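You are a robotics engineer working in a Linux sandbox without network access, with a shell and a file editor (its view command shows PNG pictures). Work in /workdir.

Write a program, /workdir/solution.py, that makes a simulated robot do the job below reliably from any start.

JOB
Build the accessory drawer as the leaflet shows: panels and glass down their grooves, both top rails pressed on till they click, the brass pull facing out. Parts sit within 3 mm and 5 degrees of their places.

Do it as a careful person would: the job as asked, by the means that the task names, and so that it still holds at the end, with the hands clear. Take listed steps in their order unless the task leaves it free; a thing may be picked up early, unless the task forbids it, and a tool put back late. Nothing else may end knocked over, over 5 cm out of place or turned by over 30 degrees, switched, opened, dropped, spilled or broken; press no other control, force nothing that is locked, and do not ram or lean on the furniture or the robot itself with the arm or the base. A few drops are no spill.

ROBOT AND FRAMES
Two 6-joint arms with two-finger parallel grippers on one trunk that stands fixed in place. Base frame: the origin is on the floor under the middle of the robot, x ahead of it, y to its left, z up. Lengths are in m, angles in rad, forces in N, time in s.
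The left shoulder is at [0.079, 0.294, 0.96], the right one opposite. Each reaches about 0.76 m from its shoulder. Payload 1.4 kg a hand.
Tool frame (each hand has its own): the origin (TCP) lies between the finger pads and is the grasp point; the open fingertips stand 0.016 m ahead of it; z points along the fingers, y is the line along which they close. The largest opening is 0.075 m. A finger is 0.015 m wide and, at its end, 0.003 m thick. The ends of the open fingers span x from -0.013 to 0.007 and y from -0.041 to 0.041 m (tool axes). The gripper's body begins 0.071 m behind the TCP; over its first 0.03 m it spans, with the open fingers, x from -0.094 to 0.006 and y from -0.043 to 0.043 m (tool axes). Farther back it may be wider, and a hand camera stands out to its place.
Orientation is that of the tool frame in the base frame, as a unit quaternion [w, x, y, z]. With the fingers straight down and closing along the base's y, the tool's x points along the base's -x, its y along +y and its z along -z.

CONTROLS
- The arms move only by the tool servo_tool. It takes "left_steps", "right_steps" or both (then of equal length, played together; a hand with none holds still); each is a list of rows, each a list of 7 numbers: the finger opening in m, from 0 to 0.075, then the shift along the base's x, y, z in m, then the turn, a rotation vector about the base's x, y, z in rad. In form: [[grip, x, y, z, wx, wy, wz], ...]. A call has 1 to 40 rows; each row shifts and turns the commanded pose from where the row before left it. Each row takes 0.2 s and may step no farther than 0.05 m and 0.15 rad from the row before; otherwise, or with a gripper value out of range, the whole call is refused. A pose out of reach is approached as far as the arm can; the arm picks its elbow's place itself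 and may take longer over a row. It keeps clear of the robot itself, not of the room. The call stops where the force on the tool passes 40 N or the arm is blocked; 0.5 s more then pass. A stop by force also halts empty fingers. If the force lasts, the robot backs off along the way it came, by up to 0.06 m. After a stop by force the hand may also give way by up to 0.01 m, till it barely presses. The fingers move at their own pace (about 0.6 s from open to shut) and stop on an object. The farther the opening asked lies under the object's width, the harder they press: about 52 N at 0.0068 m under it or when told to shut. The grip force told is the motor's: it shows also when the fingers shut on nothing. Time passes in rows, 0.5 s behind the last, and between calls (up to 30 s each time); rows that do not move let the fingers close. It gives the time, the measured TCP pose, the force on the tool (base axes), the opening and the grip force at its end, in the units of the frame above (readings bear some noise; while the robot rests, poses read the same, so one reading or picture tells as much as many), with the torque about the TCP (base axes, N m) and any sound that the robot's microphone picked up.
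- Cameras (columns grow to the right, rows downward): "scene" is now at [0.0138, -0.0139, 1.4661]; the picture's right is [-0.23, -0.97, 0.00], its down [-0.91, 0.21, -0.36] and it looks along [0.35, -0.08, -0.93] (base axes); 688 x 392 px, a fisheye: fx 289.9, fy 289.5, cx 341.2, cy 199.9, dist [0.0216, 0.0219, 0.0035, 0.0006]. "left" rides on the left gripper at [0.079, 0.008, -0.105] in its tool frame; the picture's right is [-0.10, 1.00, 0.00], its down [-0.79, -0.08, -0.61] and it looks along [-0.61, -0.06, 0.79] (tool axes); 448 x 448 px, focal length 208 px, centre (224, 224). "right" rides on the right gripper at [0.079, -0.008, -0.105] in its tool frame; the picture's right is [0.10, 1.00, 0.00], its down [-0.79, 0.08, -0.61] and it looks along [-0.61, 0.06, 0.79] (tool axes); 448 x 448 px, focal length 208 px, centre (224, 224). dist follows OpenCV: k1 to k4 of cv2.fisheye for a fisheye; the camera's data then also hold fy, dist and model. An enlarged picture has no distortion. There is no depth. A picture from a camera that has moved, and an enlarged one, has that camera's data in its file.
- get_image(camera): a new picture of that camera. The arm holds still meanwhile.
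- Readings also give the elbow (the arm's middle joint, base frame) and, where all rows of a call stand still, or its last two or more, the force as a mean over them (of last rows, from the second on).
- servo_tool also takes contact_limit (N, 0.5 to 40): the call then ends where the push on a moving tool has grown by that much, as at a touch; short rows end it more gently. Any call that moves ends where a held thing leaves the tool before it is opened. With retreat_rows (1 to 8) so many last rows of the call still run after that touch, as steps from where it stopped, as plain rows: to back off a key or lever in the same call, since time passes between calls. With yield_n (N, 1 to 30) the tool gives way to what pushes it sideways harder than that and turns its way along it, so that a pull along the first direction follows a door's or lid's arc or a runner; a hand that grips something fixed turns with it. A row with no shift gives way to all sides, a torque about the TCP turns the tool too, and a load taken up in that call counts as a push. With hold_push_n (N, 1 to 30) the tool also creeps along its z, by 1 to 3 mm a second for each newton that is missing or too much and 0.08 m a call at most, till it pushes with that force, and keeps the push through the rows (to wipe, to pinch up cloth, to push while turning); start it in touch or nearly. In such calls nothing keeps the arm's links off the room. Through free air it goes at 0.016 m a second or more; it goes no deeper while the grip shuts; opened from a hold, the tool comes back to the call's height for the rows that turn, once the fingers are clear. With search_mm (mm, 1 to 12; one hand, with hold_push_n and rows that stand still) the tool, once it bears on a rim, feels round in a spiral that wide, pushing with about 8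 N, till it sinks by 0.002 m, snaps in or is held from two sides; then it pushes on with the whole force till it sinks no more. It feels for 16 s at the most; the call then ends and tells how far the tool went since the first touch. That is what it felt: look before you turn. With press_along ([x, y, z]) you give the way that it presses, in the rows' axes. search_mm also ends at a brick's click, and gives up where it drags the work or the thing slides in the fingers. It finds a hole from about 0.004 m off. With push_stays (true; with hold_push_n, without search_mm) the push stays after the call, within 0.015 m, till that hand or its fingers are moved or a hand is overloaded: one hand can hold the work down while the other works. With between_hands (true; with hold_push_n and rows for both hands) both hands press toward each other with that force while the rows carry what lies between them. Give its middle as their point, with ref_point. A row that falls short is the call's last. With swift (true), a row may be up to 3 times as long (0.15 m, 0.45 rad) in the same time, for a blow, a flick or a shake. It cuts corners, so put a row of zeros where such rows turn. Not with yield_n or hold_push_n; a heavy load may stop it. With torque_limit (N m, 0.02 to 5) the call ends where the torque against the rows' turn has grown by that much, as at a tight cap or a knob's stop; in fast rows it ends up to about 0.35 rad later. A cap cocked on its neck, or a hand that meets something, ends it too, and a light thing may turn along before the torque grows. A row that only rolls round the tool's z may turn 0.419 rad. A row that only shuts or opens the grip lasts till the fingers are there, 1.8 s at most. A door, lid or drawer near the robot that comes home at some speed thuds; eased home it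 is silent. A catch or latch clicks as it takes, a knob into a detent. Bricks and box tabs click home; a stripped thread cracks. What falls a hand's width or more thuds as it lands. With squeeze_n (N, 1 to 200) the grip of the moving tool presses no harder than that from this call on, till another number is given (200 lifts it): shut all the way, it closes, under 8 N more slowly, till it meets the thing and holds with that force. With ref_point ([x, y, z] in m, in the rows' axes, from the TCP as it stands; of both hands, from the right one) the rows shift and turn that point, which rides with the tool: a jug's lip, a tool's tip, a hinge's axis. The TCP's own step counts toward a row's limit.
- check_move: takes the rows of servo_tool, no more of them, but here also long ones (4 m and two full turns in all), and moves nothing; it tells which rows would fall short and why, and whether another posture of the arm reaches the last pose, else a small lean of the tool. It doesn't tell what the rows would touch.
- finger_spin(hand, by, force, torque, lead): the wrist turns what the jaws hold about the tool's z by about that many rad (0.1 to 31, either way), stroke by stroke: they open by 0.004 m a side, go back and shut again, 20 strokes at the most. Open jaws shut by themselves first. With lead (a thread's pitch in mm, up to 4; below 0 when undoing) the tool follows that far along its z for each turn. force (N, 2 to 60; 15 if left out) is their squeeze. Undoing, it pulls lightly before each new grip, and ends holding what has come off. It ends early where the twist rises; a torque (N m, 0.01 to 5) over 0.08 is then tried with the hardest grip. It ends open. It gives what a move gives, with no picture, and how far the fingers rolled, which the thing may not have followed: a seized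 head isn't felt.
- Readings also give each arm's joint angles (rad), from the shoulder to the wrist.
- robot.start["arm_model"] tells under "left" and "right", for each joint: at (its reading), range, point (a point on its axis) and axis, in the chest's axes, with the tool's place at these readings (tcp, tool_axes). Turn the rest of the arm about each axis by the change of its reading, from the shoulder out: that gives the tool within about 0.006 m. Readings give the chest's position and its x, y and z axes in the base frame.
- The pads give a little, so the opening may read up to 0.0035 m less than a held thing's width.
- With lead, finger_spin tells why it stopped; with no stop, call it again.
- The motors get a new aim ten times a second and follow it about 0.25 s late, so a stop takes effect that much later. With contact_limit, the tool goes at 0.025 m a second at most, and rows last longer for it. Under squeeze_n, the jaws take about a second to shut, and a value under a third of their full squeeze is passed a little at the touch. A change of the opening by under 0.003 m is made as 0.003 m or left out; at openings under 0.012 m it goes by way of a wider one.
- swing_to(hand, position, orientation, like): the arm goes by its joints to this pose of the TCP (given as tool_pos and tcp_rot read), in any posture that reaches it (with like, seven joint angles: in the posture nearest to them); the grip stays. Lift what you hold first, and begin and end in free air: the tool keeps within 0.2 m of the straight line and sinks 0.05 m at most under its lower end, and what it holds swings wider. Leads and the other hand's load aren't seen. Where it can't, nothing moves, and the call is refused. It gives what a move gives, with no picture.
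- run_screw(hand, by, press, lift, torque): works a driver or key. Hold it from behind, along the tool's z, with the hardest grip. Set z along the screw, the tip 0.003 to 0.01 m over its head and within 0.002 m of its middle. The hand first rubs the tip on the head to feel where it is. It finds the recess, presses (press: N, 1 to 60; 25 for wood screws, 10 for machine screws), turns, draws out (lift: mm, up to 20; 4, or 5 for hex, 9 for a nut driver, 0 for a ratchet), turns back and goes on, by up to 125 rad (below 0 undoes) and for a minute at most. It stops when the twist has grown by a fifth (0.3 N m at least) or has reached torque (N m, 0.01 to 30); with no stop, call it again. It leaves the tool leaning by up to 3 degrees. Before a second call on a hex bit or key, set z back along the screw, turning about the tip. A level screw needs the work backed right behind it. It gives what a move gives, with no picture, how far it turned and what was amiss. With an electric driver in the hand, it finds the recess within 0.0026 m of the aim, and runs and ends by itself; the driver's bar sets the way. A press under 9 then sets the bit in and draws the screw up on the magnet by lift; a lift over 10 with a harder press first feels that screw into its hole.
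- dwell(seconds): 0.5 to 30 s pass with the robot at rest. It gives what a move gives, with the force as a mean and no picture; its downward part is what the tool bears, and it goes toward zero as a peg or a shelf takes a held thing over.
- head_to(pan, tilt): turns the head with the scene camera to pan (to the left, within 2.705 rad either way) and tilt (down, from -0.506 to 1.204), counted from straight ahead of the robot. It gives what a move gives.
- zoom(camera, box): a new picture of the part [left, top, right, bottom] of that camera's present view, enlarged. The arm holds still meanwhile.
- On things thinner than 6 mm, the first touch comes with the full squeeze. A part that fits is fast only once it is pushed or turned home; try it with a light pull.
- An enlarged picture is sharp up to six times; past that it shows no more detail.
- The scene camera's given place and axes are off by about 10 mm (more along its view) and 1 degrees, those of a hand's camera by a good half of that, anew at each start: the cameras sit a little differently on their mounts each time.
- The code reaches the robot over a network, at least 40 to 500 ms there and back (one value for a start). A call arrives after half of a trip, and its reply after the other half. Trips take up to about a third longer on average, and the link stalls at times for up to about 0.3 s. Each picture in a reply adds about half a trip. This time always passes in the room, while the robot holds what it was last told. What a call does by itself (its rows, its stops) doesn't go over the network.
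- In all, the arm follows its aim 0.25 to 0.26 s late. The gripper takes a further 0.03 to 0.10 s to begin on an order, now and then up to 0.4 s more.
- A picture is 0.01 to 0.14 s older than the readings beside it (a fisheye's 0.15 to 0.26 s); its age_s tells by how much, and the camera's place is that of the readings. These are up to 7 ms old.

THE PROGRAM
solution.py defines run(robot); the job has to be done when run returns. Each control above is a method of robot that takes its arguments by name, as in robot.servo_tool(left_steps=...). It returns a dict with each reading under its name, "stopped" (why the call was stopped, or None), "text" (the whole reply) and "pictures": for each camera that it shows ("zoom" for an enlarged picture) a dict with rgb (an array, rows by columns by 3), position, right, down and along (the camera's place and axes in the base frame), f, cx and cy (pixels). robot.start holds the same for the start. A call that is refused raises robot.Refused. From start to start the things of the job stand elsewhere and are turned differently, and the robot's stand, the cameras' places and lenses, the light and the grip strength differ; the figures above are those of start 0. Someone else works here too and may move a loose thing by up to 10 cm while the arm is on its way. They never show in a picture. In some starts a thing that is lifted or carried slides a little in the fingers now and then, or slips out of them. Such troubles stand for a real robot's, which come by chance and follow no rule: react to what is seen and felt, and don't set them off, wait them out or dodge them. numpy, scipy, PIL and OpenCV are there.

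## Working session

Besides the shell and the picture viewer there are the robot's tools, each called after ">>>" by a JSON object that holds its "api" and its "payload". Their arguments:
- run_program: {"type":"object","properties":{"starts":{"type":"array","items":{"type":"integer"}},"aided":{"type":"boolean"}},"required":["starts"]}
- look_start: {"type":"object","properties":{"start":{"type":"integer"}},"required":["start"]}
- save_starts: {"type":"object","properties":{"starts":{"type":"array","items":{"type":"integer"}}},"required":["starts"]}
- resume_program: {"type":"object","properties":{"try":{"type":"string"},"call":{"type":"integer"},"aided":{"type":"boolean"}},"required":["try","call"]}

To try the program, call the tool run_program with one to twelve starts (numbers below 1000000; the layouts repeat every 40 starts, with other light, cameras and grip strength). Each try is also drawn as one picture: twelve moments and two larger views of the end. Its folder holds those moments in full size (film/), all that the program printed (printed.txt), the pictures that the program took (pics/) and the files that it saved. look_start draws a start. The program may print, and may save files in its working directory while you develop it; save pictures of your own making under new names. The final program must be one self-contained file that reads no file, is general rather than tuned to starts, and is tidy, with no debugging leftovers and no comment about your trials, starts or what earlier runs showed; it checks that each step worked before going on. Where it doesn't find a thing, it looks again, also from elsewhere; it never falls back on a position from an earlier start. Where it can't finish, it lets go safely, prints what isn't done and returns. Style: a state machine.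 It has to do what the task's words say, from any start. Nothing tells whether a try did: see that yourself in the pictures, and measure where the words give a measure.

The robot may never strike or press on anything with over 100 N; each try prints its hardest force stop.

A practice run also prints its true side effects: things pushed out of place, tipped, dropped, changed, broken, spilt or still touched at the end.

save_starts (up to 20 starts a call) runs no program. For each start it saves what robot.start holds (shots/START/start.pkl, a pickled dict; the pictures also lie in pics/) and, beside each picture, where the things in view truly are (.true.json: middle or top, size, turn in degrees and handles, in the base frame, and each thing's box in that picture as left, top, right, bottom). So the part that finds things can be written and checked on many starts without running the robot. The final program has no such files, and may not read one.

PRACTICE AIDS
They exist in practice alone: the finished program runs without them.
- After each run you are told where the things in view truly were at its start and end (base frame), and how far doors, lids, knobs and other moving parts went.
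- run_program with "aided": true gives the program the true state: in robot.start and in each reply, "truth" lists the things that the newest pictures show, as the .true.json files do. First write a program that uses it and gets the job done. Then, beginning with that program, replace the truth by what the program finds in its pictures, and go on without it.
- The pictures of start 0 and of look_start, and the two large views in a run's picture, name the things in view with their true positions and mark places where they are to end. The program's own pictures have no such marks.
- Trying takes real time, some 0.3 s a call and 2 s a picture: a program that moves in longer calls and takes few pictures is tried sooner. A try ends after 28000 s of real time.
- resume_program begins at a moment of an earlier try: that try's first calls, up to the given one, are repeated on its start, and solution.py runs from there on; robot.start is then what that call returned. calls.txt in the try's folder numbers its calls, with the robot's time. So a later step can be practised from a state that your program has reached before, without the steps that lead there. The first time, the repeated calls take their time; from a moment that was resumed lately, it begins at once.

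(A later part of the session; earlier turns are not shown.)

```bash
cd /workdir && cat src/c_arm.py src/e_move.py
```

```text
# ---------------------------------------------------------------- arms

class Arm:
    """Kinematics of one arm, and how its true pose differs from its readings."""
    JOINTS = [0, 1, 3, 4, 5, 6]
    DRIFT = spread(0.7, 2.0)

    def __init__(self, name, start):
        self.name = name
        self.side = 1 if name == 'left' else -1
        self.measure_links(start['arm_model'][name], np.array(start['chest position']))
        self.hand = Body(palm_shape())
        self.fingers = [Body(finger_shape(s), self.hand) for s in (1, -1)]
        self.lens = start['pictures'][name]
        self.camera = Body(Shape([block(-12, 12, -12, 12, -26, -2)], coarse=12), self.hand)
        self.camera.expect(inv(self.told(start)) @ told_pose(self.lens), spread(0.5, [4, 4, 8]))
        sizes = zip(self.lengths / MM, (45, 38, 40), (45, 38, 90))
        self.links = [Body(Shape([block(-back, half, -half, half, -30, length + 35)], coarse=40))
                      for length, half, back in sizes]
        self.bodies = [self.hand, self.camera] + self.fingers + self.links
        self.error = np.zeros(24)
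        self.error_cov = np.diag(np.r_[(np.array([0.5, 0.6, 0.6, 1.5, 1.5, 2.0]) * DEG) ** 2,
                                       np.diag(spread([0.2, 0.2, 0.8], [7, 7, 1.5])), np.diag(spread(1.5, 3)), np.diag(self.DRIFT)])
        self.angles = self.solve(self.told(start))
        self.load = None
        self.grip = 0.075
        self.update(start)
        self.aim = self.tool

    def measure_links(self, model, chest):
        points, axes = np.array(model['point']) + chest, np.array(model['axis'])
        tool = pose(np.array(model['tool_axes']).T, model['tcp'] + chest)
        wrist = points[6] + axes[6] * ((points[5] - points[6]) @ axes[6])
        self.base = np.r_[points[0, :2], points[1, 2]]
        self.shoulder = norm(points[1, :2] - points[0, :2])
        self.lengths = norm(np.diff([points[1], points[3], points[4], wrist], axis=0))
        self.wrist = apply(inv(tool), wrist[None])[0]
        angles = self.solve(tool)
        signs = np.sign((axes[self.JOINTS] * self.jacobian(angles)[:3].T).sum(1))
        room = (np.array(model['range']) - np.array(model['at'])[:, None])[self.JOINTS]
        self.limits = np.sort(angles[:, None] + signs[:, None] * room, 1)
        self.limits[2, 0] = 0.3

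    def told(self, reading):
        w, x, y, z = reading[self.name + '_tcp_rot']
        return pose(Rotation.from_quat([x, y, z, w]).as_matrix(), reading[self.name + '_tool_pos'])

    def solve(self, tools):
        """Joint angles that give these tool poses."""
        turn = tools[..., :3, :3]
        x, y, z = np.moveaxis(tools[..., :3, 3] + turn @ self.wrist - self.base, -1, 0)
        heading = np.arctan2(y, x)
        c, s = np.cos(heading), np.sin(heading)
        across = c[..., None] * turn[..., 1, :] - s[..., None] * turn[..., 0, :]
        pitch = np.arctan2(c * turn[..., 0, 2] + s * turn[..., 1, 2], turn[..., 2, 2]) % (2 * np.pi)
        upper, fore, last = self.lengths
        out, up = np.hypot(x, y) - self.shoulder - last * np.sin(pitch), z - last * np.cos(pitch)
        elbow = np.arccos(np.clip((out ** 2 + up ** 2 - upper ** 2 - fore ** 2) / (2 * upper * fore), -1, 1))
        shoulder = np.arctan2(out, up) - np.arctan2(fore * np.sin(elbow), upper + fore * np.cos(elbow))
        return np.stack([heading, shoulder, elbow, pitch - shoulder - elbow,
                         -np.arcsin(np.clip(across[..., 2], -1, 1)), np.arctan2(across[..., 0], across[..., 1])], -1)

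    def joint_frames(self, angles):
        """Frames of the six joints and of the tool."""
        steps = [pose(rot_z(angles[0]), self.base), pose(rot_y(angles[1]), (self.shoulder, 0, 0)),
                 pose(rot_y(angles[2]), (0, 0, self.lengths[0])), pose(rot_y(angles[3]), (0, 0, self.lengths[1])),
                 pose(rot_x(angles[4]), (0, 0, self.lengths[2])), pose(rot_z(angles[5])), shift(*-self.wrist)]
        frames = steps[:1]
        for step in steps[1:]:
            frames.append(frames[-1] @ step)
        return np.array(frames)

    def jacobian(self, angles):
        """Turn and shift of the tool, in base axes, for each joint."""
        frames = self.joint_frames(angles)
        axes = frames[range(6), :3, [2, 1, 1, 1, 0, 2]]
        return np.vstack([axes.T, np.cross(axes, frames[6, :3, 3] - frames[:6, :3, 3]).T])

    def room(self, angles):
        """How far the joints are from their ends."""
        return np.minimum(angles - self.limits[:, 0], self.limits[:, 1] - angles).min(-1)

    def strain(self, tools):
        """A cost that grows as these tool poses near the end of the arm's reach."""
        room = self.room(self.solve(tools))
        return np.where(room > 0.06, (np.maximum(0.4 - room, 0) / 0.12) ** 2, np.inf)

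    def within_reach(self, tool):
        """Joint angles for the reading that brings the hand truly nearest to this pose."""
        return self.nearest_angles(self.reading_for(tool))

    def nearest_angles(self, tool):
        """Joint angles for this reading, or for the nearest that the joints allow."""
        angles, bounds = self.solve(tool), (self.limits + [0.02, -0.02]).T
        if self.room(angles) > 0.02:
            return angles
        return least_squares(lambda tried: to_twist(inv(tool) @ self.tool_at(tried)) * np.repeat([0.15, 1], 3),
                             np.clip(angles, *bounds), bounds=bounds, method='dogbox', max_nfev=8).x

    def tool_at(self, angles):
        return self.joint_frames(angles)[-1]

    def error_map(self, tool):
        """How joint, base, tool and passing errors displace the tool, in its own axes."""
        return np.hstack([twist_map(pose(tool[:3, :3])) @ self.jacobian(self.solve(tool)),
                          twist_map(shift(-0.4, 0, -BOARD_TOP) @ tool), np.eye(6), np.eye(6)])

    def correction(self, tool):
        return from_twist(self.error_map(tool) @ self.error)

    def reading_for(self, tool):
        """The reading at which the hand truly is at this pose."""
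        return tool @ inv(self.correction(tool @ inv(self.correction(tool))))

    def update(self, reading):
        self.tool = self.told(reading)
        self.opening = reading[self.name + '_opening']
        self.force = np.array(reading.get(self.name + '_mean force', reading[self.name + '_contact_force']))
        before, self.angles = self.angles, self.solve(self.tool)
        kept = np.r_[np.ones(18), np.full(6, np.exp(-norm(self.angles - before) / 0.5))]
        self.error = self.error * kept
        self.error_cov = self.error_cov * np.outer(kept, kept)
        self.error_cov[18:, 18:] += self.DRIFT * (1.001 - kept[-1] ** 2)
        for finger, s in zip(self.fingers, (1, -1)):
            finger.local = shift(y=s * self.opening / 2)
        for link, frame in zip(self.links, self.joint_frames(self.angles)[1:]):
            link.local = frame
        self.predict()

    def predict(self):
        effect = self.error_map(self.tool)
        self.hand.expect(self.tool @ self.correction(self.tool), effect @ self.error_cov @ effect.T)

    def loosen(self, cov):
        self.error_cov[18:, 18:] += cov
        self.predict()

    def learn(self):
        """Take the hand's fitted pose into the error model."""
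        hand, effect = self.hand, self.error_map(self.tool)
        self.error_cov[18:, 18:] += hand.prior_cov - effect @ self.error_cov @ effect.T
        gain = self.error_cov @ effect.T @ inv(hand.prior_cov)
        self.error = self.error + gain @ (to_twist(inv(self.tool) @ hand.local) - to_twist(inv(self.tool) @ hand.prior))
        self.error_cov = self.error_cov + gain @ (hand.cov - hand.prior_cov) @ gain.T
        self.error_cov = (self.error_cov + self.error_cov.T) / 2
        self.loosen(0.02 * self.DRIFT)

    def hull(self, opening):
        """Points on the gripper, in the tool's frame."""
        return np.vstack([f.shape.hull + [0, s * opening / 2, 0] for f, s in zip(self.fingers, (1, -1))]
                         + [self.hand.shape.hull, apply(self.camera.local, self.camera.shape.hull)])

    @property
    def laden_hull(self):
        points = self.hull(max(self.opening, self.grip))
        return np.vstack([points, apply(self.load.local, self.load.shape.hull)]) if self.load else points

    def posed(self, angles):
        """The arm's bodies as they would stand at these joint angles."""
        frames = self.joint_frames(angles)
        hand = Body(self.hand.shape, None, frames[-1])
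        return ([hand] + [Body(body.shape, hand, body.local) for body in [self.camera] + self.fingers]
                + [Body(link.shape, None, frame) for link, frame in zip(self.links, frames[1:])])

    @property
    def rest_angles(self):
        return np.array([1.25 * self.side, -0.35, 1.85, 1.2, 0.0, 0.0])

    @property
    def parked(self):
        return norm(self.angles - self.rest_angles) < 0.2


def rows_through(frames, grip, speed):
    """Servo rows that lead through the poses, starting and ending gently."""
    frames = np.array(frames)
    turns = Rotation.from_matrix(frames[:, :3, :3])
    steps = np.maximum(norm(np.diff(frames[:, :3, 3], axis=0)), (turns[1:] * turns[:-1].inv()).magnitude() / 3)
    marks = np.r_[0, np.cumsum(steps + 1e-9)]
    count = int(marks[-1] / (0.2 * speed)) + (4 if marks[-1] > 0.1 * speed else 2)
    pace = np.minimum(np.minimum(np.arange(count) + 1, count - np.arange(count)), 3)
    rows, last = [], frames[0]
    for at in np.interp(np.cumsum(pace) / pace.sum() * marks[-1], marks, np.arange(len(marks))):
        k = min(int(at), len(frames) - 2)
        frame = between(frames[k], frames[k + 1], at - k)
        rows.append([float(v) for v in (grip, *(frame - last)[:3, 3], *rotvec(frame[:3, :3] @ last[:3, :3].T))])
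        last = frame
    return rows


# ---------------------------------------------------------------- moving

class Trouble(Exception):
    """A step did not go as expected."""


class Mover:
    """Moves one arm at a time, to poses that are meant truly and not as read."""

    def __init__(self, world):
        self.world = world

    def send(self, arm, rows, **options):
        for first in range(0, len(rows), 40):
            batch = rows[first:first + 40]
            reply = self.world.robot.servo_tool(**{arm.name + '_steps': batch}, **options)
            self.world.update(reply)
            for row in batch:
                arm.aim = pose(rot(row[4:]) @ arm.aim[:3, :3], arm.aim[:3, 3] + row[1:4])
            if reply['stopped']:
                arm.aim = arm.tool
                raise Trouble('the %s arm was stopped: %s' % (arm.name, reply['stopped']))

    def stand(self, arm, count, **options):
        self.send(arm, [[float(arm.grip), 0, 0, 0, 0, 0, 0]] * count, **options)

    def set_grip(self, arm, opening):
        arm.grip = min(opening, 0.075)
        self.stand(arm, 2)

    def straight(self, arm, tool, speed=0.06):
        self.send(arm, rows_through([arm.tool, arm.tool_at(arm.within_reach(tool))], arm.grip, speed))

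    def rise(self, arm, height, speed=0.06):
        self.straight(arm, raised(arm.hand.world, height), speed)

    def lift_clear(self, arm):
        """Raise the load straight out of whatever stands around it."""
        heights = np.arange(0.035, 0.12, 0.02)
        free = clearance(arm.load.hull + heights[:, None, None] * [0, 0, 1], self.world.obstacles(arm.hand))
        self.rise(arm, heights[np.minimum(free, 0.008).argmax()])

    def draw_in(self, arm):
        """Bring a load from the table's edge in over the board while it is still low."""
        board = self.world.board.world
        lacking = -0.09 - (inv(board) @ arm.load.world)[1, 3]
        for inward, aside in product(np.arange(min(lacking, 0.1), 0.025, -0.02), (0, 0.04, -0.04, 0.08, -0.08)):
            tools = np.array([shift(*board[:3, :2] @ [aside, inward] * share) @ arm.hand.world for share in np.linspace(0.2, 1, 9)])
            if arm.strain(tools[-1]) < 6 and clearance(apply(tools, arm.laden_hull), self.world.obstacles(arm.hand)).min() > 0.012:
                return self.straight(arm, tools[-1])

    def let_go(self, arm, opening):
        """Open the fingers and draw them up."""
        self.relax(arm)
        if arm.load:
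            arm.load.attach(None)
        arm.load = None
        self.set_grip(arm, opening)
        above = raised(arm.hand.world, 0.055)
        self.straight(arm, above)
        if not near(above, arm.hand.world, 10, 12):
            self.straight(arm, above)
        arm.aim = arm.tool

    def relax(self, arm):
        """Take back what the soft arm was told beyond what it touches."""
        if not near(arm.aim, arm.tool, 1, 2):
            self.send(arm, rows_through([arm.aim, arm.tool], arm.grip, 0.06))

    def press(self, arm, force):
        """Push straight down with this force, and ease off again."""
        self.stand(arm, 8, hold_push_n=force, press_along=[0, 0, -1])
        self.stand(arm, 12, hold_push_n=1, press_along=[0, 0, -1])
        arm.aim = arm.tool

    def sweep(self, arm, stops):
        """Readings along a path that is straight in the joints between these stops."""
        return [arm.tool_at(a + (b - a) * share) for a, b in chain(stops)
                for share in np.linspace(0, 1, int(abs(b - a).max() / 0.04) + 2)]

    def lifted(self, arm, angles, height):
        """Stops on the way straight up from these joint angles, until the tool is at this height."""
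        tool = arm.tool_at(angles)
        rises = np.arange(height - tool[2, 3], 0, -0.04)[::-1]
        return [angles] + [arm.nearest_angles(raised(tool, rise)) for rise in rises]

    def route(self, arm, angles):
        """Rows that lead to these joint angles over whatever lies between, or None."""
        points = arm.laden_hull
        obstacles = self.world.obstacles(arm.hand) + self.world.other(arm).bodies
        best = (-np.inf, None)
        for height in BOARD_TOP + np.array([0, 0.08, 0.12, 0.15, 0.18, 0.21, 0.24, 0.28, 0.32]):
            path = self.sweep(arm, self.lifted(arm, arm.angles, height) + self.lifted(arm, angles, height)[::-1])
            truly = np.array([tool @ arm.correction(tool) for tool in path])
            spots = apply(truly, points)
            free = clearance(spots, obstacles)
            wanted = np.min([free[end] + 0.2 * norm((spots - spots[end])[..., :2]).max(1) for end in (0, -1)], 0)
            spare = (free - np.minimum(wanted - 0.004, 0.025)).min()
            if spare > best[0] and free.min() > min(0.004, free[0], free[-1]) - 0.003:
                best = spare, path
            if best[0] >= 0:
                break
        return best[1] and rows_through([arm.tool] + best[1][1:], arm.grip, 0.15 if arm.load else 0.2)

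    def can_travel(self, arm, tool):
        """Whether there is a way to this pose on which the robot does not meet itself."""
        rows = self.route(arm, arm.within_reach(tool))
        return rows and 'would meet' not in self.world.robot.check_move(**{arm.name + '_steps': rows[:40]})['text']

    def travel_to(self, arm, angles):
        rows = self.route(arm, angles)
        if not rows:
            raise Trouble('the %s arm has no free way' % arm.name)
        self.send(arm, rows)
        arm.aim = arm.tool

    def travel(self, arm, tool):
        self.travel_to(arm, arm.within_reach(tool))

    def park(self, arm):
        if not arm.parked:
            self.travel_to(arm, arm.rest_angles)
```

```bash
cd /workdir && cat src/f_plan.py
```

```text
# ---------------------------------------------------------------- planning

def pinches():
    """Tool poses with the fingertips at the origin, and a cost for how they lean."""
    return [(spot(0, 0, 6 * abs(np.sin(lean * DEG)), flip) @ pose(tool_turn(0, lean * DEG)) @ spot(0, 0, -16),
             (lean / 25) ** 2) for lean, flip in product(range(-28, 50, 7), (0, 180))]


class Grasps:
    """Tool poses in a thing's frame: as the fingers come to it, and once they have shut on it."""
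    SPAN = {Panel: 60, Rail: 90, Pull: 15}
    STYLES = {  # height of the fingertips in mm, roll and skew against the part in degrees, cost
        Panel: [(6, 0, 0, 0)],
        Rail: [(-4.2, 0, 0, 0), (-1, 0, 0, 3), (2.3, 0, 0, 10), (-4.2, 0, 25, 6), (-4.2, 0, -25, 6)],
        Pull: [(-2.5, 0, 0, 0), (-1, 0, 0, 0.5), (-1, -5, 0, 2), (1, -5, 0, 5)]}

    def __init__(self, rows, gape):
        self.take, self.hold, self.width, self.cost = map(np.array, zip(*rows))
        self.opening = self.width + gape

    def like(self, frame, task):
        """Which grasps, on a thing in this pose, turn the hand much as in that transfer."""
        return ((frame @ self.take) * (task.origin @ task.take))[:, :3, :3].sum((1, 2)) > 1 + 2 * np.cos(18 * DEG)

    @classmethod
    def of_part(cls, part):
        span, rows = cls.SPAN[type(part)], []
        for tool, cost in pinches():
            for along, (tips, roll, skew, extra) in product(range(-span, span + 1, 15), cls.STYLES[type(part)]):
                rows.append((spot(along, 0, tips, skew) @ pose(rot_x(roll * DEG)) @ tool, spot(along, 0, tips) @ tool,
                             2 * part.shape.half[1], cost + extra + (along / min(35, 0.7 * span)) ** 2))
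            for along in (0, 30, -30) * isinstance(part, Rail):
                on_its_side = pose(rot_x(-90 * DEG)) @ spot(along, 0, 0) @ tool
                rows.append((on_its_side, on_its_side, 2 * part.shape.half[2], cost + 8 + abs(along) / 30))
        for roll, heading in product(range(0, 360, 6), (90, -90) * isinstance(part, Pull)):
            endwise = pose(rot_x(roll * DEG) @ tool_turn(heading * DEG, 0)) @ spot(0, 0, -12)
            rows.append((endwise, endwise, 2 * part.shape.half[0], 8))
        return cls(rows, 0.024 if isinstance(part, Panel) else 0.015)

    @classmethod
    def of_drawer(cls, with_back):
        places = [(spot(x, y, 60, yaw), 0.022) for x in (-139, 139) for y in (-99, 99) for yaw in (0, 90)]
        places += [(spot(x, 99, 60), 0.008) for x in (-70, 0, 70)] * with_back
        return cls([(place @ tool, place @ tool, width, cost) for place, width in places for tool, cost in pinches()], 0.02)


class Transfer:
    """One hand takes a thing with one grasp to a goal on the drawer or on the board."""

    def __init__(self, thing, arm, grasps, index, base, goal, entry=0.0):
        self.thing, self.arm, self.index, self.base, self.goal, self.entry = thing, arm, index, base, goal, entry
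        self.origin = thing.world
        self.setbacks, self.lookouts = 0, []
        self.take, self.hold = grasps.take[index], grasps.hold[index]
        self.width, self.opening = grasps.width[index], grasps.opening[index]

    def over_thing(self, height):
        return raised(self.thing.world @ self.take, height)

    def over_goal(self, height):
        return raised(self.base.world @ self.goal, height)

    def turn_back(self, board):
        """Make the part's rack, or the place that it came from, the goal."""
        self.base, self.goal, self.entry = board, self.thing.rack, RACK_TOP * MM
        if self.goal is None:
            self.goal, self.entry = inv(board.world) @ self.origin, 0.0

    @property
    def entered(self):
        return self.thing.in_guides(self.over_goal(0), self.entry)

    @property
    def gripped(self):
        return max(self.width - 3.5 * MM, self.width / 4) < self.arm.opening < self.width + 1.5 * MM


class Planner:
    """Chooses hands, grasps and places from what the arms can reach."""
    EXTRA_MOVE, HOPELESS = 5.0, 60.0
    WALLS = Shape([block(-150, 150, -110, 110, 0, POST_TOP + 12)])

    def __init__(self, world):
        self.world = world
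        self.grasps = {part: Grasps.of_part(part) for part in world.parts}
        self.picks = {}

    def crowding(self, arm, tools, openings, obstacles):
        """A cost that grows as the gripper nears the obstacles."""
        cost = np.zeros(len(tools))
        for opening in np.unique(openings):
            hull, same = arm.hull(opening), openings == opening
            free = clearance(apply(tools[same], hull), obstacles, 0.08 * np.maximum(-hull[:, 2] - 0.01, 0), 0.02)
            tips = np.vstack([hull[hull[:, 2] > 0] + np.array([x, y, 0]) * MM for x in (-5, 5) for y in (-3, 3)])
            tight = clearance(apply(tools[same], tips), obstacles, 0, 0.01) < -2 * MM
            cramped = (0.03 - clearance(apply(tools[same], hull), [self.world.trunk], 0, 0.03)) / 0.005
            cost[same] = np.where(free > -0.5 * MM, 2.0 * tight + cramped ** 2 + np.maximum(1.5 - free / MM, 0), np.inf)
        return cost

    def access_costs(self, part, arm, frame, holds, *apart):
        """Cost of having the hand at each of these grasps while the part rests in this pose."""
        grasps, tools = self.grasps[part], frame @ holds
        cost = arm.strain(tools) + np.minimum(arm.strain(raised(tools, 0.04)), 30) / 2
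        usable = np.isfinite(cost)
        others = self.world.obstacles(part, *apart)
        cost[usable] += self.crowding(arm, tools[usable], grasps.opening[usable], others + [Body(part.shape, None, frame)])
        cost[usable] += self.crowding(arm, tools[usable], grasps.width[usable], others)
        return cost

    def pick_costs(self, part, arm, *apart):
        """Cost of taking the part where it lies, with each grasp; grasps that failed there cost more."""
        if (part, arm, apart) not in self.picks:
            grasps = self.grasps[part]
            access = self.access_costs(part, arm, part.world, grasps.take, *apart) if part.found else 0
            failed = sum(grasps.like(part.world, task) for task in part.failures_here() if task.arm is arm)
            self.picks[part, arm, apart] = grasps.cost + access + 3 * failed ** 2
        return self.picks[part, arm, apart]

    def least_pick(self, part, *apart):
        return min(self.pick_costs(part, arm, *apart).min(initial=self.HOPELESS) for arm in self.world.arms)

    def hindered(self, part, drawers):
        """For each pose of the drawer, whether its walls would be in the way of all good grasps on the part."""
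        grasps, drawer = self.grasps[part], self.world.drawer
        limit = self.least_pick(part, drawer) + self.EXTRA_MOVE
        hands = np.array([apply(part.world @ grasps.take[k], arm.hull(grasps.opening[k])[::5]) for arm in self.world.arms
                          for k in np.flatnonzero(self.pick_costs(part, arm, drawer) < limit)] or [part.hull])
        walls = [[Body(self.WALLS, None, frame)] for frame in drawers]
        return np.array([clearance(part.hull, wall, 0, 0.1) < 0.09 and clearance(hands, wall).max() < 0.008 for wall in walls])

    def teeters(self, part):
        """Whether the part hangs over the board's edge, from where it may topple."""
        board = self.world.board
        return isinstance(part, Pull) and (abs(inv(board.world) @ part.world)[:2, 3] > board.shape.half[:2]).any()

    def seat_costs(self, part, arm, seat, drawers):
        """Cost of each grasp for setting the part into this seat, for each pose of the drawer."""
        world, grasps = self.world, self.grasps[part]
        around = [Body(world.drawer.shape), Body(part.shape, None, seat)]
        around += [Body(other.shape, None, place) for other in world.parts[:world.parts.index(part)] for place in other.seats]
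        usable = np.isfinite(self.crowding(arm, seat @ grasps.hold, grasps.opening, around))
        tools = drawers[:, None] @ (seat @ grasps.hold[usable])
        cost = np.full((len(drawers), len(usable)), np.inf)
        cost[:, usable] = arm.strain(tools) + arm.strain(raised(tools, part.ENTRY + 0.016))
        return cost + 2 * np.maximum(grasps.cost - 3, 0)

    def effort(self, part, seat, drawers):
        """Least cost of seating the part, at once or after a change of grasp, for each pose of the drawer."""
        best = np.full(len(drawers), self.HOPELESS)
        for arm, turn in product(self.world.arms, part.TURNS):
            picks = self.pick_costs(part, arm, self.world.drawer)
            if np.isfinite(picks).any():
                seats = self.seat_costs(part, arm, seat @ turn, drawers)
                best = np.minimum(best, (picks + seats).min(1))
                if not isinstance(part, Panel):
                    best = np.minimum(best, picks.min() + self.EXTRA_MOVE + (self.grasps[part].cost + seats).min(1))
        return best

    def shared_efforts(self, part, drawers):
        """For each free seat that the part may take, the effort for it and for its twin."""
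        seats = self.world.free_seats(part)
        twins = [other for other in self.world.to_do if other.seats is part.seats and other is not part]
        return np.array([self.effort(part, seat, drawers) + sum(self.effort(twin, rest, drawers) for twin in twins)
                         for seat, rest in zip(seats, seats[::-1])])

    def to_seat(self, part, seats):
        """The cheapest transfer of the part to one of these seats, after its cost."""
        drawer, best = self.world.drawer, (np.inf, None)
        for arm, seat in product(self.world.arms, seats):
            cost = self.pick_costs(part, arm) + self.seat_costs(part, arm, seat, drawer.world[None])[0]
            if cost.min() < best[0]:
                best = cost.min(), Transfer(part, arm, self.grasps[part], cost.argmin(), drawer, seat, part.ENTRY)
        return best

    def free_places(self, part):
        """Level poses on the board at which the part would lie clear of everything."""
        world, half = self.world, part.shape.half
        places = np.array([spot(side * x, y, 0, yaw) for side in (-1, 1) for x in range(230, 420, 30)
                           for y in range(-135, 136, 30) for yaw in range(0, 360, 30)])
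        length, width = half[:2] / MM + [12, 22]
        outline = points_along([((-length, y, 4), (length, y, 4)) for y in np.linspace(-width, width, 13)], 5)[0]
        spots = abs(apply(places, outline))
        places = places[(spots[..., 0].min(1) > 0.195) & (spots.max(1) < [0.45, 0.18, 1]).all(1)]
        return places[clearance(apply(world.board.world @ places, outline), world.obstacles(part)) > 0]

    def to_board(self, part, seats, drawer):
        """The best transfer to a free place from which the part is easy to seat, after its cost."""
        world, grasps, best = self.world, self.grasps[part], (np.inf, None)
        places = self.free_places(part)
        uprights = world.board.world @ places @ part.resting(part.RESTS[0][0])
        for arm in world.arms:
            later = grasps.cost + np.min([self.seat_costs(part, arm, seat @ turn, drawer[None])[0]
                                          for seat, turn in product(seats, part.TURNS)], 0).clip(0, 20)
            onward = (later + arm.strain(uprights[:, None] @ grasps.hold)).min(1) + norm((uprights - part.world)[:, :3, 3])
            for roll, extra in part.RESTS[:3] if part.world[2, 2] > -0.5 else part.RESTS:
                picks, goals = self.pick_costs(part, arm) + extra + self.EXTRA_MOVE, places @ part.resting(roll)
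                rough = onward + (picks + arm.strain((world.board.world @ goals)[:, None] @ grasps.hold)).min(1)
                for k in np.argsort(rough)[:min(8, np.isfinite(rough).sum())]:
                    now = picks + self.access_costs(part, arm, world.board.world @ goals[k], grasps.hold)
                    cost = now.min() + (later + self.access_costs(part, arm, uprights[k], grasps.hold)).min()
                    if cost < best[0]:
                        best = cost, Transfer(part, arm, grasps, now.argmin(), world.board, goals[k])
        return best

    def drawer_paths(self):
        """Ways to slide the drawer between the racks and to turn it there, in the board's frame."""
        start = inv(self.world.board.world) @ self.world.drawer.world
        for y, way in product((25, 0, -25, -50), (1, -1)):
            middle = spot(0, y, 0, yaw_of(start) / DEG)
            shares = np.linspace(0, 1, int(norm((middle - start)[:3, 3]) / 0.015) + 2)
            yield np.array([between(start, middle, share) for share in shares]
                           + [middle @ spot(0, 0, 0, way * turn) for turn in range(6, 181, 6)])

    def best_drawer_path(self):
        """The path after which the rest of the job is easiest, and the loose parts in its way."""
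        world, best = self.world, (np.inf, None, [])
        paths = list(self.drawer_paths())
        firsts = {id(part.seats): part for part in world.to_do[::-1]}.values()
        efforts = sum(self.shared_efforts(part, world.board.world @ np.concatenate(paths)).min(0) for part in firsts)
        outline = Shape([block(-158, 158, -118, 118, 4, 5)]).hull
        loose = [part for part in world.to_do if part.found and not isinstance(part, Panel) and len(part.failures) < 3]
        for path, effort in zip(paths, np.split(efforts, np.cumsum([len(path) for path in paths]))):
            spots, steps = apply(world.board.world @ path, outline), np.arange(len(path))
            free = clearance(spots, world.obstacles(world.drawer, *loose))
            blocked = np.cumsum(free < min(free[0], 0)) > 0
            met = [(np.cumsum(clearance(spots, [part]) < 0.005) * steps > 0)
                   | self.hindered(part, world.board.world @ path) | self.teeters(part) for part in loose]
            clearing = sum(hit * (self.EXTRA_MOVE + self.least_pick(part) - self.least_pick(part, world.drawer))
                           for part, hit in zip(loose, met))
            cost = np.where(blocked, np.inf, effort + clearing + self.EXTRA_MOVE * (steps > 0) + 0.15 * steps)
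            end = cost.argmin()
            if cost[end] < best[0]:
                best = cost[end], path[:end + 1], [part for part, hit in zip(loose, met) if hit[end]]
        return best[1:]

    def drag_along(self, path):
        """The transfer that takes the drawer farthest along the path."""
        world, options = self.world, []
        grasps = Grasps.of_drawer(world.parts[0].done)
        for arm in world.arms:
            tools = (world.board.world @ path)[:, None] @ grasps.hold
            strain = np.maximum.accumulate(arm.strain(tools) + arm.strain(raised(tools, 0.05)) / 2)
            usable = np.flatnonzero(strain[1] < 6)
            usable = usable[np.isfinite(self.crowding(arm, tools[0, usable], grasps.opening[usable], world.obstacles()))]
            failed = sum((grasps.like(world.drawer.world, task) for task in world.drawer.failures), 0 * grasps.cost)
            for k in usable:
                free = clearance(apply(tools[:, k], arm.hull(grasps.opening[k])), world.obstacles(world.drawer))
                count = np.cumprod((strain[:, k] < 6) & (free > min(0.012, free[0] - MM))).sum()
                if count > 1:
                    cost = grasps.cost[k] + 3 * failed[k] ** 2 + strain[count - 1, k] - count + self.EXTRA_MOVE * (count < len(path))
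                    options.append((cost, Transfer(world.drawer, arm, grasps, k, world.board, path[:count])))
        return min(options, key=lambda option: option[0])[1] if options else None

    def next_transfer(self):
        """What to move next, or None if there is no way."""
        world, self.picks = self.world, {}
        part, drawer = world.to_do[0], world.drawer.world
        for seat, turn in product(world.free_seats(part), part.TURNS):
            if part.in_guides(drawer @ seat @ turn, part.ENTRY):
                return self.to_seat(part, [seat @ turn])[1]
        efforts = self.shared_efforts(part, drawer[None])[:, 0]
        if part is world.parts[0] or max(efforts.min(), self.least_pick(part)) > 2 * self.EXTRA_MOVE:
            path, in_the_way = self.best_drawer_path()
            if in_the_way:
                transfer = self.to_board(in_the_way[0], in_the_way[0].seats, world.board.world @ path[-1])[1]
            else:
                transfer = self.drag_along(path) if len(path) > 1 else None
            if transfer:
                return transfer
        seat = world.free_seats(part)[efforts.argmin()]
        options = [self.to_seat(part, seat @ part.TURNS)]
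        if options[0][0] > self.EXTRA_MOVE and not isinstance(part, Panel):
            options.append(self.to_board(part, [seat], drawer))
        return min(options, key=lambda option: option[0])[1]

    def lookouts(self, transfer):
        """Poses from which the free hand sees the part's ends meet their guides, the best first."""
        world, worker, part = self.world, transfer.arm, transfer.thing
        arm, head = world.other(worker), world.head.world[:3, 3]
        frames = [transfer.over_goal(height) for height in (transfer.entry, 0, transfer.entry + 0.05)]
        busy = [worker.posed(worker.within_reach(frame @ transfer.hold)) for frame in frames]
        ends = apply(frames[0], part.ends)
        around = np.vstack([block(-15, 15, -15, 15, -35, 25) * MM + end for end in ends])

        def sight(eye, bodies):
            rays = (ends - eye) / norm(ends - eye)[:, None]
            seen = ~ray_hits(eye, ends, np.concatenate([body.planes for body in bodies]), 1.0, -0.008)
            return seen[:, None, None] * (np.eye(3) - rays[:, :, None] * rays[:, None])

        options = []
        for heading, dip, distance, aside, roll in product(range(0, 360, 15), (12, 22, 32, 42, 52),
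                                                           (0.25, 0.3, 0.37, 0.45, 0.55), (0, 20, -20), (0, 60, -60)):
            way = tool_turn(heading * DEG, (90 - dip) * DEG)[:, 2]
            turn = rot(roll * DEG * way) @ tool_turn((heading + aside) * DEG, (75 - dip) * DEG)
            eye = ends.mean(0) - distance * way
            tool = pose(turn, eye - turn @ arm.camera.local[:3, 3])
            strain, seen = arm.strain(tool), apply(inv(tool @ arm.camera.local), ends)
            if strain < 3 and (abs(seen[:, :2]) < 0.9 * seen[:, 2:]).all():
                bodies = arm.posed(arm.solve(tool))
                sights = sight(head, busy[0] + bodies) + sight(eye, busy[0] + bodies[2:4]) * 0.5 / distance + 0.05 * np.eye(3)
                broadside = abs(frames[0][:2, 1] @ rot_z(heading * DEG)[:2, 0])
                blur = np.sqrt(np.trace(inv(sights), axis1=1, axis2=2)).sum()
                awkward = 0.1 * strain + (distance < 0.3) + 0.5 * bool(aside) + bool(roll)
                behind_arm = ray_hits(eye, around, np.concatenate([link.planes for link in bodies[4:6]])).mean()
                used = sum(near(tool, other, 30, 90) for other in transfer.lookouts)
                options.append((blur + 1.5 * abs(broadside - 0.8) + awkward + 15 * behind_arm + 2 * used, tool, bodies))
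        others = sum(busy, worker.bodies) + [Body(part.shape, None, frame) for frame in frames] + world.obstacles()
        cramped = []
        for _, tool, bodies in sorted(options, key=lambda option: option[0]):
            free = clearance(np.vstack([body.hull for body in bodies[:4] + bodies[5:]]), others)
            if free > 0.045:
                yield tool
            elif free > 0.03:
                cramped.append(tool)
        yield from cramped
```

>>> {"api": "run_program", "payload": {"starts": [2,47,53,55], "aided": true}}

```text
start 2: the program ran to its end; ended at 846 s after 620 calls; force stops 0; side effects: none; picture: runs/023_start2/film.png
truly, at the start (base frame, m): drawer floor middle [0.423, -0.042, 0.796], turned -91.0 degrees; side panel middle [0.458, 0.172, 0.784], turned -91.0 degrees; side panel middle [0.46, 0.237, 0.784], turned -91.0 degrees; back panel middle [0.416, -0.322, 0.784], turned -1.0 degrees; glass pane middle [0.418, -0.257, 0.784], turned -1.0 degrees; brass pull middle [0.32, 0.222, 0.756], turned -78.0 degrees; top rail middle [0.44, 0.322, 0.762], turned 76.0 degrees; top rail middle [0.446, -0.467, 0.756], turned -121.0 degrees; grey work board middle [0.423, -0.042, 0.752], turned -91.0 degrees
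truly, at the end (base frame, m): drawer floor middle [0.374, -0.04, 0.796], turned -127.0 degrees; side panel middle [0.29, -0.151, 0.8], turned -127.0 degrees; side panel middle [0.459, 0.07, 0.8], turned -128.0 degrees; back panel middle [0.453, -0.1, 0.8], turned 53.0 degrees; glass pane middle [0.295, 0.02, 0.8], turned 52.0 degrees; brass pull middle [0.29, 0.024, 0.824], turned -128.0 degrees; top rail middle [0.458, 0.071, 0.842], turned 53.0 degrees; top rail middle [0.289, -0.15, 0.842], turned -127.0 degrees
watch: the right arm was stopped: stopped in row 9 (right hand): the arm was blocked (arm near the robot's body); the commanded pose is now the measured one
lift: the first top rail does not show in the hand
recover: the left arm was stopped: stopped in row 1 (left hand): the held thing left the tool; the commanded pose is now the measured one
carry: TEST let go of rail
approach: the brass pull is not where it was seen
carry: TEST let go of pull
The drawer is built.

start 47: the program ran to its end; ended at 836 s after 573 calls; force stops 0; side effects: none; picture: runs/023_start47/film.png
truly, at the start (base frame, m): drawer floor middle [0.455, -0.059, 0.796], turned -179.0 degrees; side panel middle [0.469, 0.13, 0.784], turned -90.0 degrees; side panel middle [0.468, 0.195, 0.784], turned -90.0 degrees; back panel middle [0.442, -0.365, 0.784], turned 0.0 degrees; glass pane middle [0.441, -0.3, 0.784], turned 0.0 degrees; brass pull middle [0.288, 0.243, 0.756], turned -69.0 degrees; top rail middle [0.438, 0.27, 0.762], turned -90.0 degrees; top rail middle [0.401, -0.491, 0.758], turned 47.0 degrees; grey work board middle [0.44, -0.085, 0.752], turned -90.0 degrees
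truly, at the end (base frame, m): drawer floor middle [0.388, -0.084, 0.796], turned -142.0 degrees; side panel middle [0.278, -0.169, 0.8], turned -142.0 degrees; side panel middle [0.499, 0.001, 0.8], turned -142.0 degrees; back panel middle [0.449, -0.162, 0.8], turned 38.0 degrees; glass pane middle [0.327, -0.006, 0.8], turned 38.0 degrees; brass pull middle [0.324, 0.0, 0.824], turned -142.0 degrees; top rail middle [0.498, 0.001, 0.842], turned -142.0 degrees; top rail middle [0.278, -0.169, 0.842], turned -142.0 degrees
carry: TEST let go of rail
carry: TEST let go of pull
The drawer is built.

start 53: the program ran to its end; ended at 884 s after 708 calls; force stops 0; side effects: none; picture: runs/023_start53/film.png
truly, at the start (base frame, m): drawer floor middle [0.455, 0.066, 0.796], turned -178.0 degrees; side panel middle [0.47, 0.23, 0.784], turned -91.0 degrees; side panel middle [0.471, 0.295, 0.784], turned -91.0 degrees; back panel middle [0.433, -0.264, 0.784], turned -1.0 degrees; glass pane middle [0.434, -0.199, 0.784], turned -1.0 degrees; brass pull middle [0.286, 0.325, 0.756], turned -120.0 degrees; top rail middle [0.451, 0.451, 0.755], turned 47.0 degrees; top rail middle [0.38, -0.417, 0.754], turned 72.0 degrees; grey work board middle [0.437, 0.016, 0.752], turned -91.0 degrees
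truly, at the end (base frame, m): drawer floor middle [0.389, 0.02, 0.796], turned -141.0 degrees; side panel middle [0.281, -0.068, 0.8], turned -140.0 degrees; side panel middle [0.498, 0.107, 0.8], turned -141.0 degrees; back panel middle [0.453, -0.056, 0.8], turned 40.0 degrees; glass pane middle [0.326, 0.097, 0.8], turned 39.0 degrees; brass pull middle [0.322, 0.102, 0.824], turned -141.0 degrees; top rail middle [0.497, 0.108, 0.842], turned 40.0 degrees; top rail middle [0.282, -0.069, 0.842], turned -141.0 degrees
carry: TEST let go of rail
lift: the right arm was stopped: stopped in row 6 (right hand): the held thing left the tool; the commanded pose is now the measured one
carry: TEST let go of pull
The drawer is built.

start 55: the program ran to its end; ended at 812 s after 542 calls; force stops 0; side effects: none; picture: runs/023_start55/film.png
truly, at the start (base frame, m): drawer floor middle [0.494, -0.112, 0.796], turned -174.0 degrees; side panel middle [0.505, 0.175, 0.784], turned -90.0 degrees; side panel middle [0.505, 0.24, 0.784], turned -90.0 degrees; back panel middle [0.475, -0.32, 0.784], turned 0.0 degrees; glass pane middle [0.475, -0.255, 0.784], turned 0.0 degrees; brass pull middle [0.323, 0.247, 0.756], turned 68.0 degrees; top rail middle [0.496, 0.328, 0.76], turned 74.0 degrees; top rail middle [0.434, -0.483, 0.754], turned -12.0 degrees; grey work board middle [0.475, -0.04, 0.752], turned -90.0 degrees
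truly, at the end (base frame, m): drawer floor middle [0.424, -0.036, 0.796], turned -131.0 degrees; side panel middle [0.333, -0.141, 0.8], turned -131.0 degrees; side panel middle [0.516, 0.069, 0.8], turned -131.0 degrees; back panel middle [0.5, -0.1, 0.8], turned 49.0 degrees; glass pane middle [0.349, 0.029, 0.8], turned 49.0 degrees; brass pull middle [0.344, 0.033, 0.824], turned -131.0 degrees; top rail middle [0.515, 0.069, 0.842], turned 49.0 degrees; top rail middle [0.334, -0.141, 0.842], turned -131.0 degrees
carry: TEST let go of rail
carry: TEST let go of pull
The drawer is built.
```

```bash
cd /workdir && dev/mk && grep -c TEST solution.py; cat dev/seg.sh; cat dev/mk; grep -n "blocked\|STATE watch\|stopped" runs/023_start2/dbg.txt | head -30; ls runs/023_start2
```

```text
0
#!/bin/sh
# usage: seg.sh run call lines -> compact log from the state that begins at this call
grep -A$3 -m1 "^$2 .* ${4:-WATCH}" runs/$1/dbg.txt | sed -e 's/ inhand.*//; s/\(obs.\?\) .*\] M/\1 M/; s/ d\[.*//; s/  */ /g' | tr '\n' ' ' | sed 's/ \([0-9]* [0-9]*s [A-Z]\)/\n\1/g' | cut -c1-420; echo
#!/bin/sh
cd /workdir; cat src/*.py dev/rec.py dev/hook.py $@ > solution.py; python3 -m pyflakes solution.py 2>/dev/null; python3 -c "import runpy; runpy.run_path('solution.py')"
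107:PRINT watch: the right arm was stopped: stopped in row 9 (right hand): the arm was blocked (arm near the robot's body); the commanded pose is now the measured one
264:PRINT recover: the left arm was stopped: stopped in row 1 (left hand): the held thing left the tool; the commanded pose is now the measured one
calls.txt
dbg.txt
film
film.png
log.pkl
pics
printed.txt
solution.py
```

```bash
cd /workdir && cat dev/hook.py dev/rec.py dev/calls.py 2>/dev/null | head -120
```

```text
np.set_printoptions(precision=2,suppress=True,linewidth=170)
import functools as _ft
def _wrap(cls,name,after=None,before=None):
    f=getattr(cls,name)
    @_ft.wraps(f)
    def g(s,*a,**k):
        if before: before(s,*a,**k)
        r=f(s,*a,**k)
        if after: after(s,r,*a,**k)
        return r
    setattr(cls,name,g)
def _nm(b): return getattr(b,'name','board')
_fits=[]
_wrap(World,'fit',lambda w,r,*a: _fits.append(r))
def _obs(w,shows,views,marks,thing=None,doubts=None):
    arms=[a for a in w.arms if any(v.camera is a.camera for v in views)]
    k=int(len(_fits)>1 and _fits[1].support()-0.04>_fits[0].support()); fit=w._last=_fits[k]
    sup=lambda bs:'/'.join('%02.0f'%(100*fit.support(bs,[v])) for v in views)
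    log('  ',w.robot.n,'obs'+['','n','W'][len(_fits)-1+k],' '.join(a.name[0]+tw(inv(a.tool)@a.hand.world) for a in arms),'M',sup(marks),*(['T',sup([thing]),'d'+tw(inv(thing.prior)@thing.local)] if thing else []))
_wrap(World,'observe',_obs,lambda *a: _fits.clear())
_wrap(World,'best_pose',lambda w,r,b,fr,d,v: log('  ',w.robot.n,'best',_nm(b),'%.2f'%r,show(b.world)),lambda *a: _fits.clear())
_wrap(World,'listen',lambda w,r,rd: log('  ',w.robot.n,'HEARD',rd['heard']) if rd.get('heard') else None)
def _task(p,t):
    if t: log('TASK',t.thing.name,t.arm.name,'to',_nm(t.base),'take',show(t.take),'goal',show(t.goal if t.goal.ndim==2 else t.goal[-1]),t.goal.shape[:-2])
_wrap(Planner,'next_transfer',_task)
_wrap(Mover,'can_travel',lambda m,r,a,t: log('   lookout',r and show(t)))
_wrap(Job,'measure',lambda j,r,d=None: log('      OFF',(j.offset/MM).ravel().round(1),'roll %.1f'%(to_twist(inv(j.task.over_goal(0))@j.task.thing.world)[0]/DEG),'lead',((j.task.arm.aim-j.task.arm.tool)[:3,3]/MM).round(0),'inhand',tw(j.task.hold@inv(j.task.arm.hand.world)@j.task.thing.world)))
_wrap(Mover,'set_grip',lambda m,r,a,o: log('   grip',a.opening))
_wrap(Mover,'stand',lambda m,r,a,c,**k: log('   push',k['hold_push_n'],a.force,show(a.tool)) if k.get('hold_push_n') else None)
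for _n,_f in list(vars(Job).items()):
    if callable(_f) and _f.__code__.co_argcount==1 and _n not in ('run','check_load') and not hasattr(_f,'__wrapped__'):
        _wrap(Job,_n,None,lambda j,_n=_n: log(j.robot.n,'%.0fs'%j.robot.t,_n.upper()))
import builtins as _bi
def print(*a,**k):
    _bi.print(*a,**k)
    if 'file' not in k: log('PRINT',*a)
def run(robot):
    global JOB
    JOB=Job(Recorder(robot))
    try: JOB.run()
    except Exception:
        import traceback; log(traceback.format_exc()); print('CRASH',traceback.format_exc()[-300:])
import pickle as _pk, time as _tm
class Recorder:
    def __init__(s,robot):
        s._r=robot; s.start=robot.start; s.Refused=robot.Refused; s.n=0; s.f=open('log.pkl','wb'); s.truth={}; s.t=0
        s._put('start',{},robot.start)
    def _put(s,name,args,r):
        r=dict(r); r['pictures']={c:{k:v for k,v in p.items() if k!='rgb'} for c,p in r.get('pictures',{}).items()}
        s.t=r.get('time_s',s.t)
        _pk.dump((s.n,name,args,r),s.f); s.f.flush()
    def __getattr__(s,name):
        def call(**a):
            s.n+=1
            try: r=getattr(s._r,name)(**a)
            except s.Refused as e:
                s._put(name,a,{'refused':str(e)}); raise
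            s._put(name,a,r); return r
        return call
def show(T):
    e=Rotation.from_matrix(T[:3,:3]).as_euler('ZYX',degrees=True)
    return '(%.1f %.1f %.1f | y%.1f p%.1f r%.1f)'%(*T[:3,3]*1000,*e)
def tw(T):
    t=to_twist(T); return '[%.1f %.1f %.1f|%.1f %.1f %.1f]'%(*t[:3]/DEG,*t[3:]/MM)
def sd(c):
    t=np.sqrt(np.diag(c)); return '<%.2f %.2f %.2f deg %.2f %.2f %.2f mm>'%(*t[:3]/DEG,*t[3:]/MM)
_logf=None
def log(*a):
    global _logf
    if _logf is None: _logf=open('dbg.txt','w')
    print(*a,file=_logf,flush=True)
np.set_printoptions(precision=2,suppress=True,linewidth=170)
# usage: calls.py rundir first last -> servo calls and replies in brief
exec(open('/workdir/dev/tools.py').read())
for n,name,a,r in load_log(sys.argv[1])[int(sys.argv[2]):int(sys.argv[3])+1]:
    if name!='servo_tool': continue
    h='left' if 'left_steps' in a else 'right'; rows=np.array(a[h+'_steps'])
    extra=[l for l in r['text'].split('\n') if not l.startswith(('left_','right_','chest','head','time_s'))]
    print(n,h[0],len(rows),(rows[:,1:4].sum(0)/MM).round(1),'->',np.array(r[h+'_tool_pos'])*1000,'F',r[h+'_contact_force'],'o',r[h+'_opening'],np.array(r[h+'_joint angles']).round(2),' '.join(extra)[:160])
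```

```bash
cd /workdir && export OMP_NUM_THREADS=1; sed -n 96,130p runs/023_start2/dbg.txt | cut -c1-200; sed -n 250,275p runs/023_start2/dbg.txt | cut -c1-200
```

```text
   121 obs l[-0.6 1.4 -1.0|-6.1 -1.1 3.4] M 75 T 95 d[-0.2 -0.0 -0.1|0.4 0.5 -0.0]
121 169s GRASP
   grip 0.0074
122 171s LIFT
   125 obs l[-0.5 1.4 -0.9|-6.2 -1.2 3.4] M 79/90 T 92/96 d[-0.1 -0.1 -0.2|-0.5 0.2 0.6]
125 173s CARRY
   128 obsn l[-1.3 1.6 -0.7|-3.5 10.0 6.3] M 84/79 T 66/84 d[0.1 -0.4 0.1|0.8 0.0 -0.6]
128 179s WATCH
   lookout False
   lookout False
   lookout (172.8 -246.7 958.1 | y123.1 p0.8 r148.7)
PRINT watch: the right arm was stopped: stopped in row 9 (right hand): the arm was blocked (arm near the robot's body); the commanded pose is now the measured one
132 187s RECOVER
   grip 0.0072
133 188s REGAIN
   137 best drawer floor 0.92 (381.7 -43.1 748.0 | y-127.4 p0.0 r0.0)
   139 obsn l[-1.2 1.6 -0.7|-3.3 9.8 6.0] M 84/79 T 64/87 d[-0.0 -0.1 -0.1|0.2 0.0 -0.1]
139 191s CARRY
   142 obsn l[-1.3 1.5 -0.7|-3.7 10.3 5.8] M 84/79 T 67/86 d[-0.0 -0.1 -0.1|-0.1 -0.1 0.1]
142 196s WATCH
   lookout False
   lookout False
   lookout (259.4 -338.3 900.8 | y169.1 p11.1 r134.9)
   147 obs r[-0.4 -0.1 -1.4|-9.6 -1.2 0.2] M 77
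147 205s ALIGN
   150 obs r[-0.5 -0.1 -1.4|-9.6 -1.4 0.9] M 73/88/90 T 89/97/89 d[-0.4 1.0 0.5|0.3 1.0 -0.5]
      OFF [ -1.    2.2 104.4  -1.    3.6 101. ] roll -0.1 lead [ 0.  0. -0.] inhand [-0.4 0.0 0.1|0.4 1.1 -0.2]
   154 obs r[-0.5 -0.1 -1.5|-9.7 -1.4 1.1] M 77/85/94 T 77/98/82 d[0.2 0.2 -0.1|-0.2 0.6 -0.7]
      OFF [-1.7  0.2 78.8 -1.8  0.3 76. ] roll -0.0 lead [ 1. -0.  3.] inhand [-0.2 0.2 -0.0|0.2 1.7 -0.9]
   158 obs r[-0.5 -0.0 -1.5|-9.7 -1.5 1.2] M 77/88/94 T 84/98/82 d[-0.0 -0.0 0.1|-0.1 -0.1 0.2]
      OFF [ 0.1  0.  76.5  0.1  0.3 76.6] roll 0.2 lead [ 1. -0.  3.] inhand [-0.3 0.2 0.0|0.1 1.7 -0.8]
158 212s ENTER
   162 obs r[-0.5 -0.0 -1.6|-9.6 -1.6 1.2] M 78/87/94 T 73/97/81 d[0.2 0.0 -0.1|-0.3 0.2 -0.3]
      OFF [ 2.3 -0.8 68.7  2.2 -0.9 71.5] roll 0.0 lead [-0.  1. -4.] inhand [-0.1 0.3 -0.1|-0.2 1.8 -1.1]
164 218s ALIGN
   326 best brass pull 0.88 (327.9 218.9 757.4 | y-77.4 p1.7 r17.4)
326 393s PLAN
TASK first top rail left to drawer floor take (16.9 -0.0 12.4 | y-0.0 p7.0 r180.0) goal (-139.0 0.0 94.0 | y-90.0 p0.0 r0.0) ()
326 393s APPROACH
   328 obsn l[0.3 1.1 -1.5|-6.8 -1.0 -0.8] M 71 T 99 d[-1.3 -0.3 0.2|0.6 -0.5 1.7]
328 406s DESCEND
   330 obs l[0.4 1.0 -1.3|-7.1 -1.4 -0.7] M 76 T 99 d[0.1 -0.5 -0.0|0.1 0.0 0.1]
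   332 obs l[0.3 1.0 -1.2|-7.6 -1.7 -0.5] M 80 T 99 d[-0.2 -0.0 -0.0|-0.1 0.0 -0.3]
332 412s GRASP
   grip 0.0213
333 414s LIFT
   336 obsn l[0.3 0.9 -1.2|-7.5 -1.7 -1.0] M 76/81 T 53/08 d[-0.3 -1.2 -0.1|2.7 -0.2 -0.4]
PRINT lift: the first top rail does not show in the hand
336 416s RECOVER
PRINT recover: the left arm was stopped: stopped in row 1 (left hand): the held thing left the tool; the commanded pose is now the measured one
337 421s RECOVER
   grip 0.0
   grip 0.037
340 426s LOOK_ROUND
   344 best drawer floor 0.89 (381.7 -43.3 748.0 | y-127.4 p0.0 r0.0)
   345 best first top rail 0.92 (435.6 314.8 774.2 | y167.0 p-1.8 r-0.8)
   346 best first top rail 0.98 (444.2 322.1 758.2 | y165.3 p1.1 r-0.6)
   347 best first top rail 0.56 (239.5 -310.3 757.0 | y88.4 p5.5 r30.6)
   348 best first top rail 0.57 (205.8 -231.7 754.1 | y90.0 p-0.3 r-13.1)
   349 best first top rail 0.65 (234.6 -363.2 752.3 | y90.3 p-1.8 r74.3)
   350 best second top rail 0.96 (454.1 -471.8 755.5 | y148.9 p-3.2 r-4.1)
```

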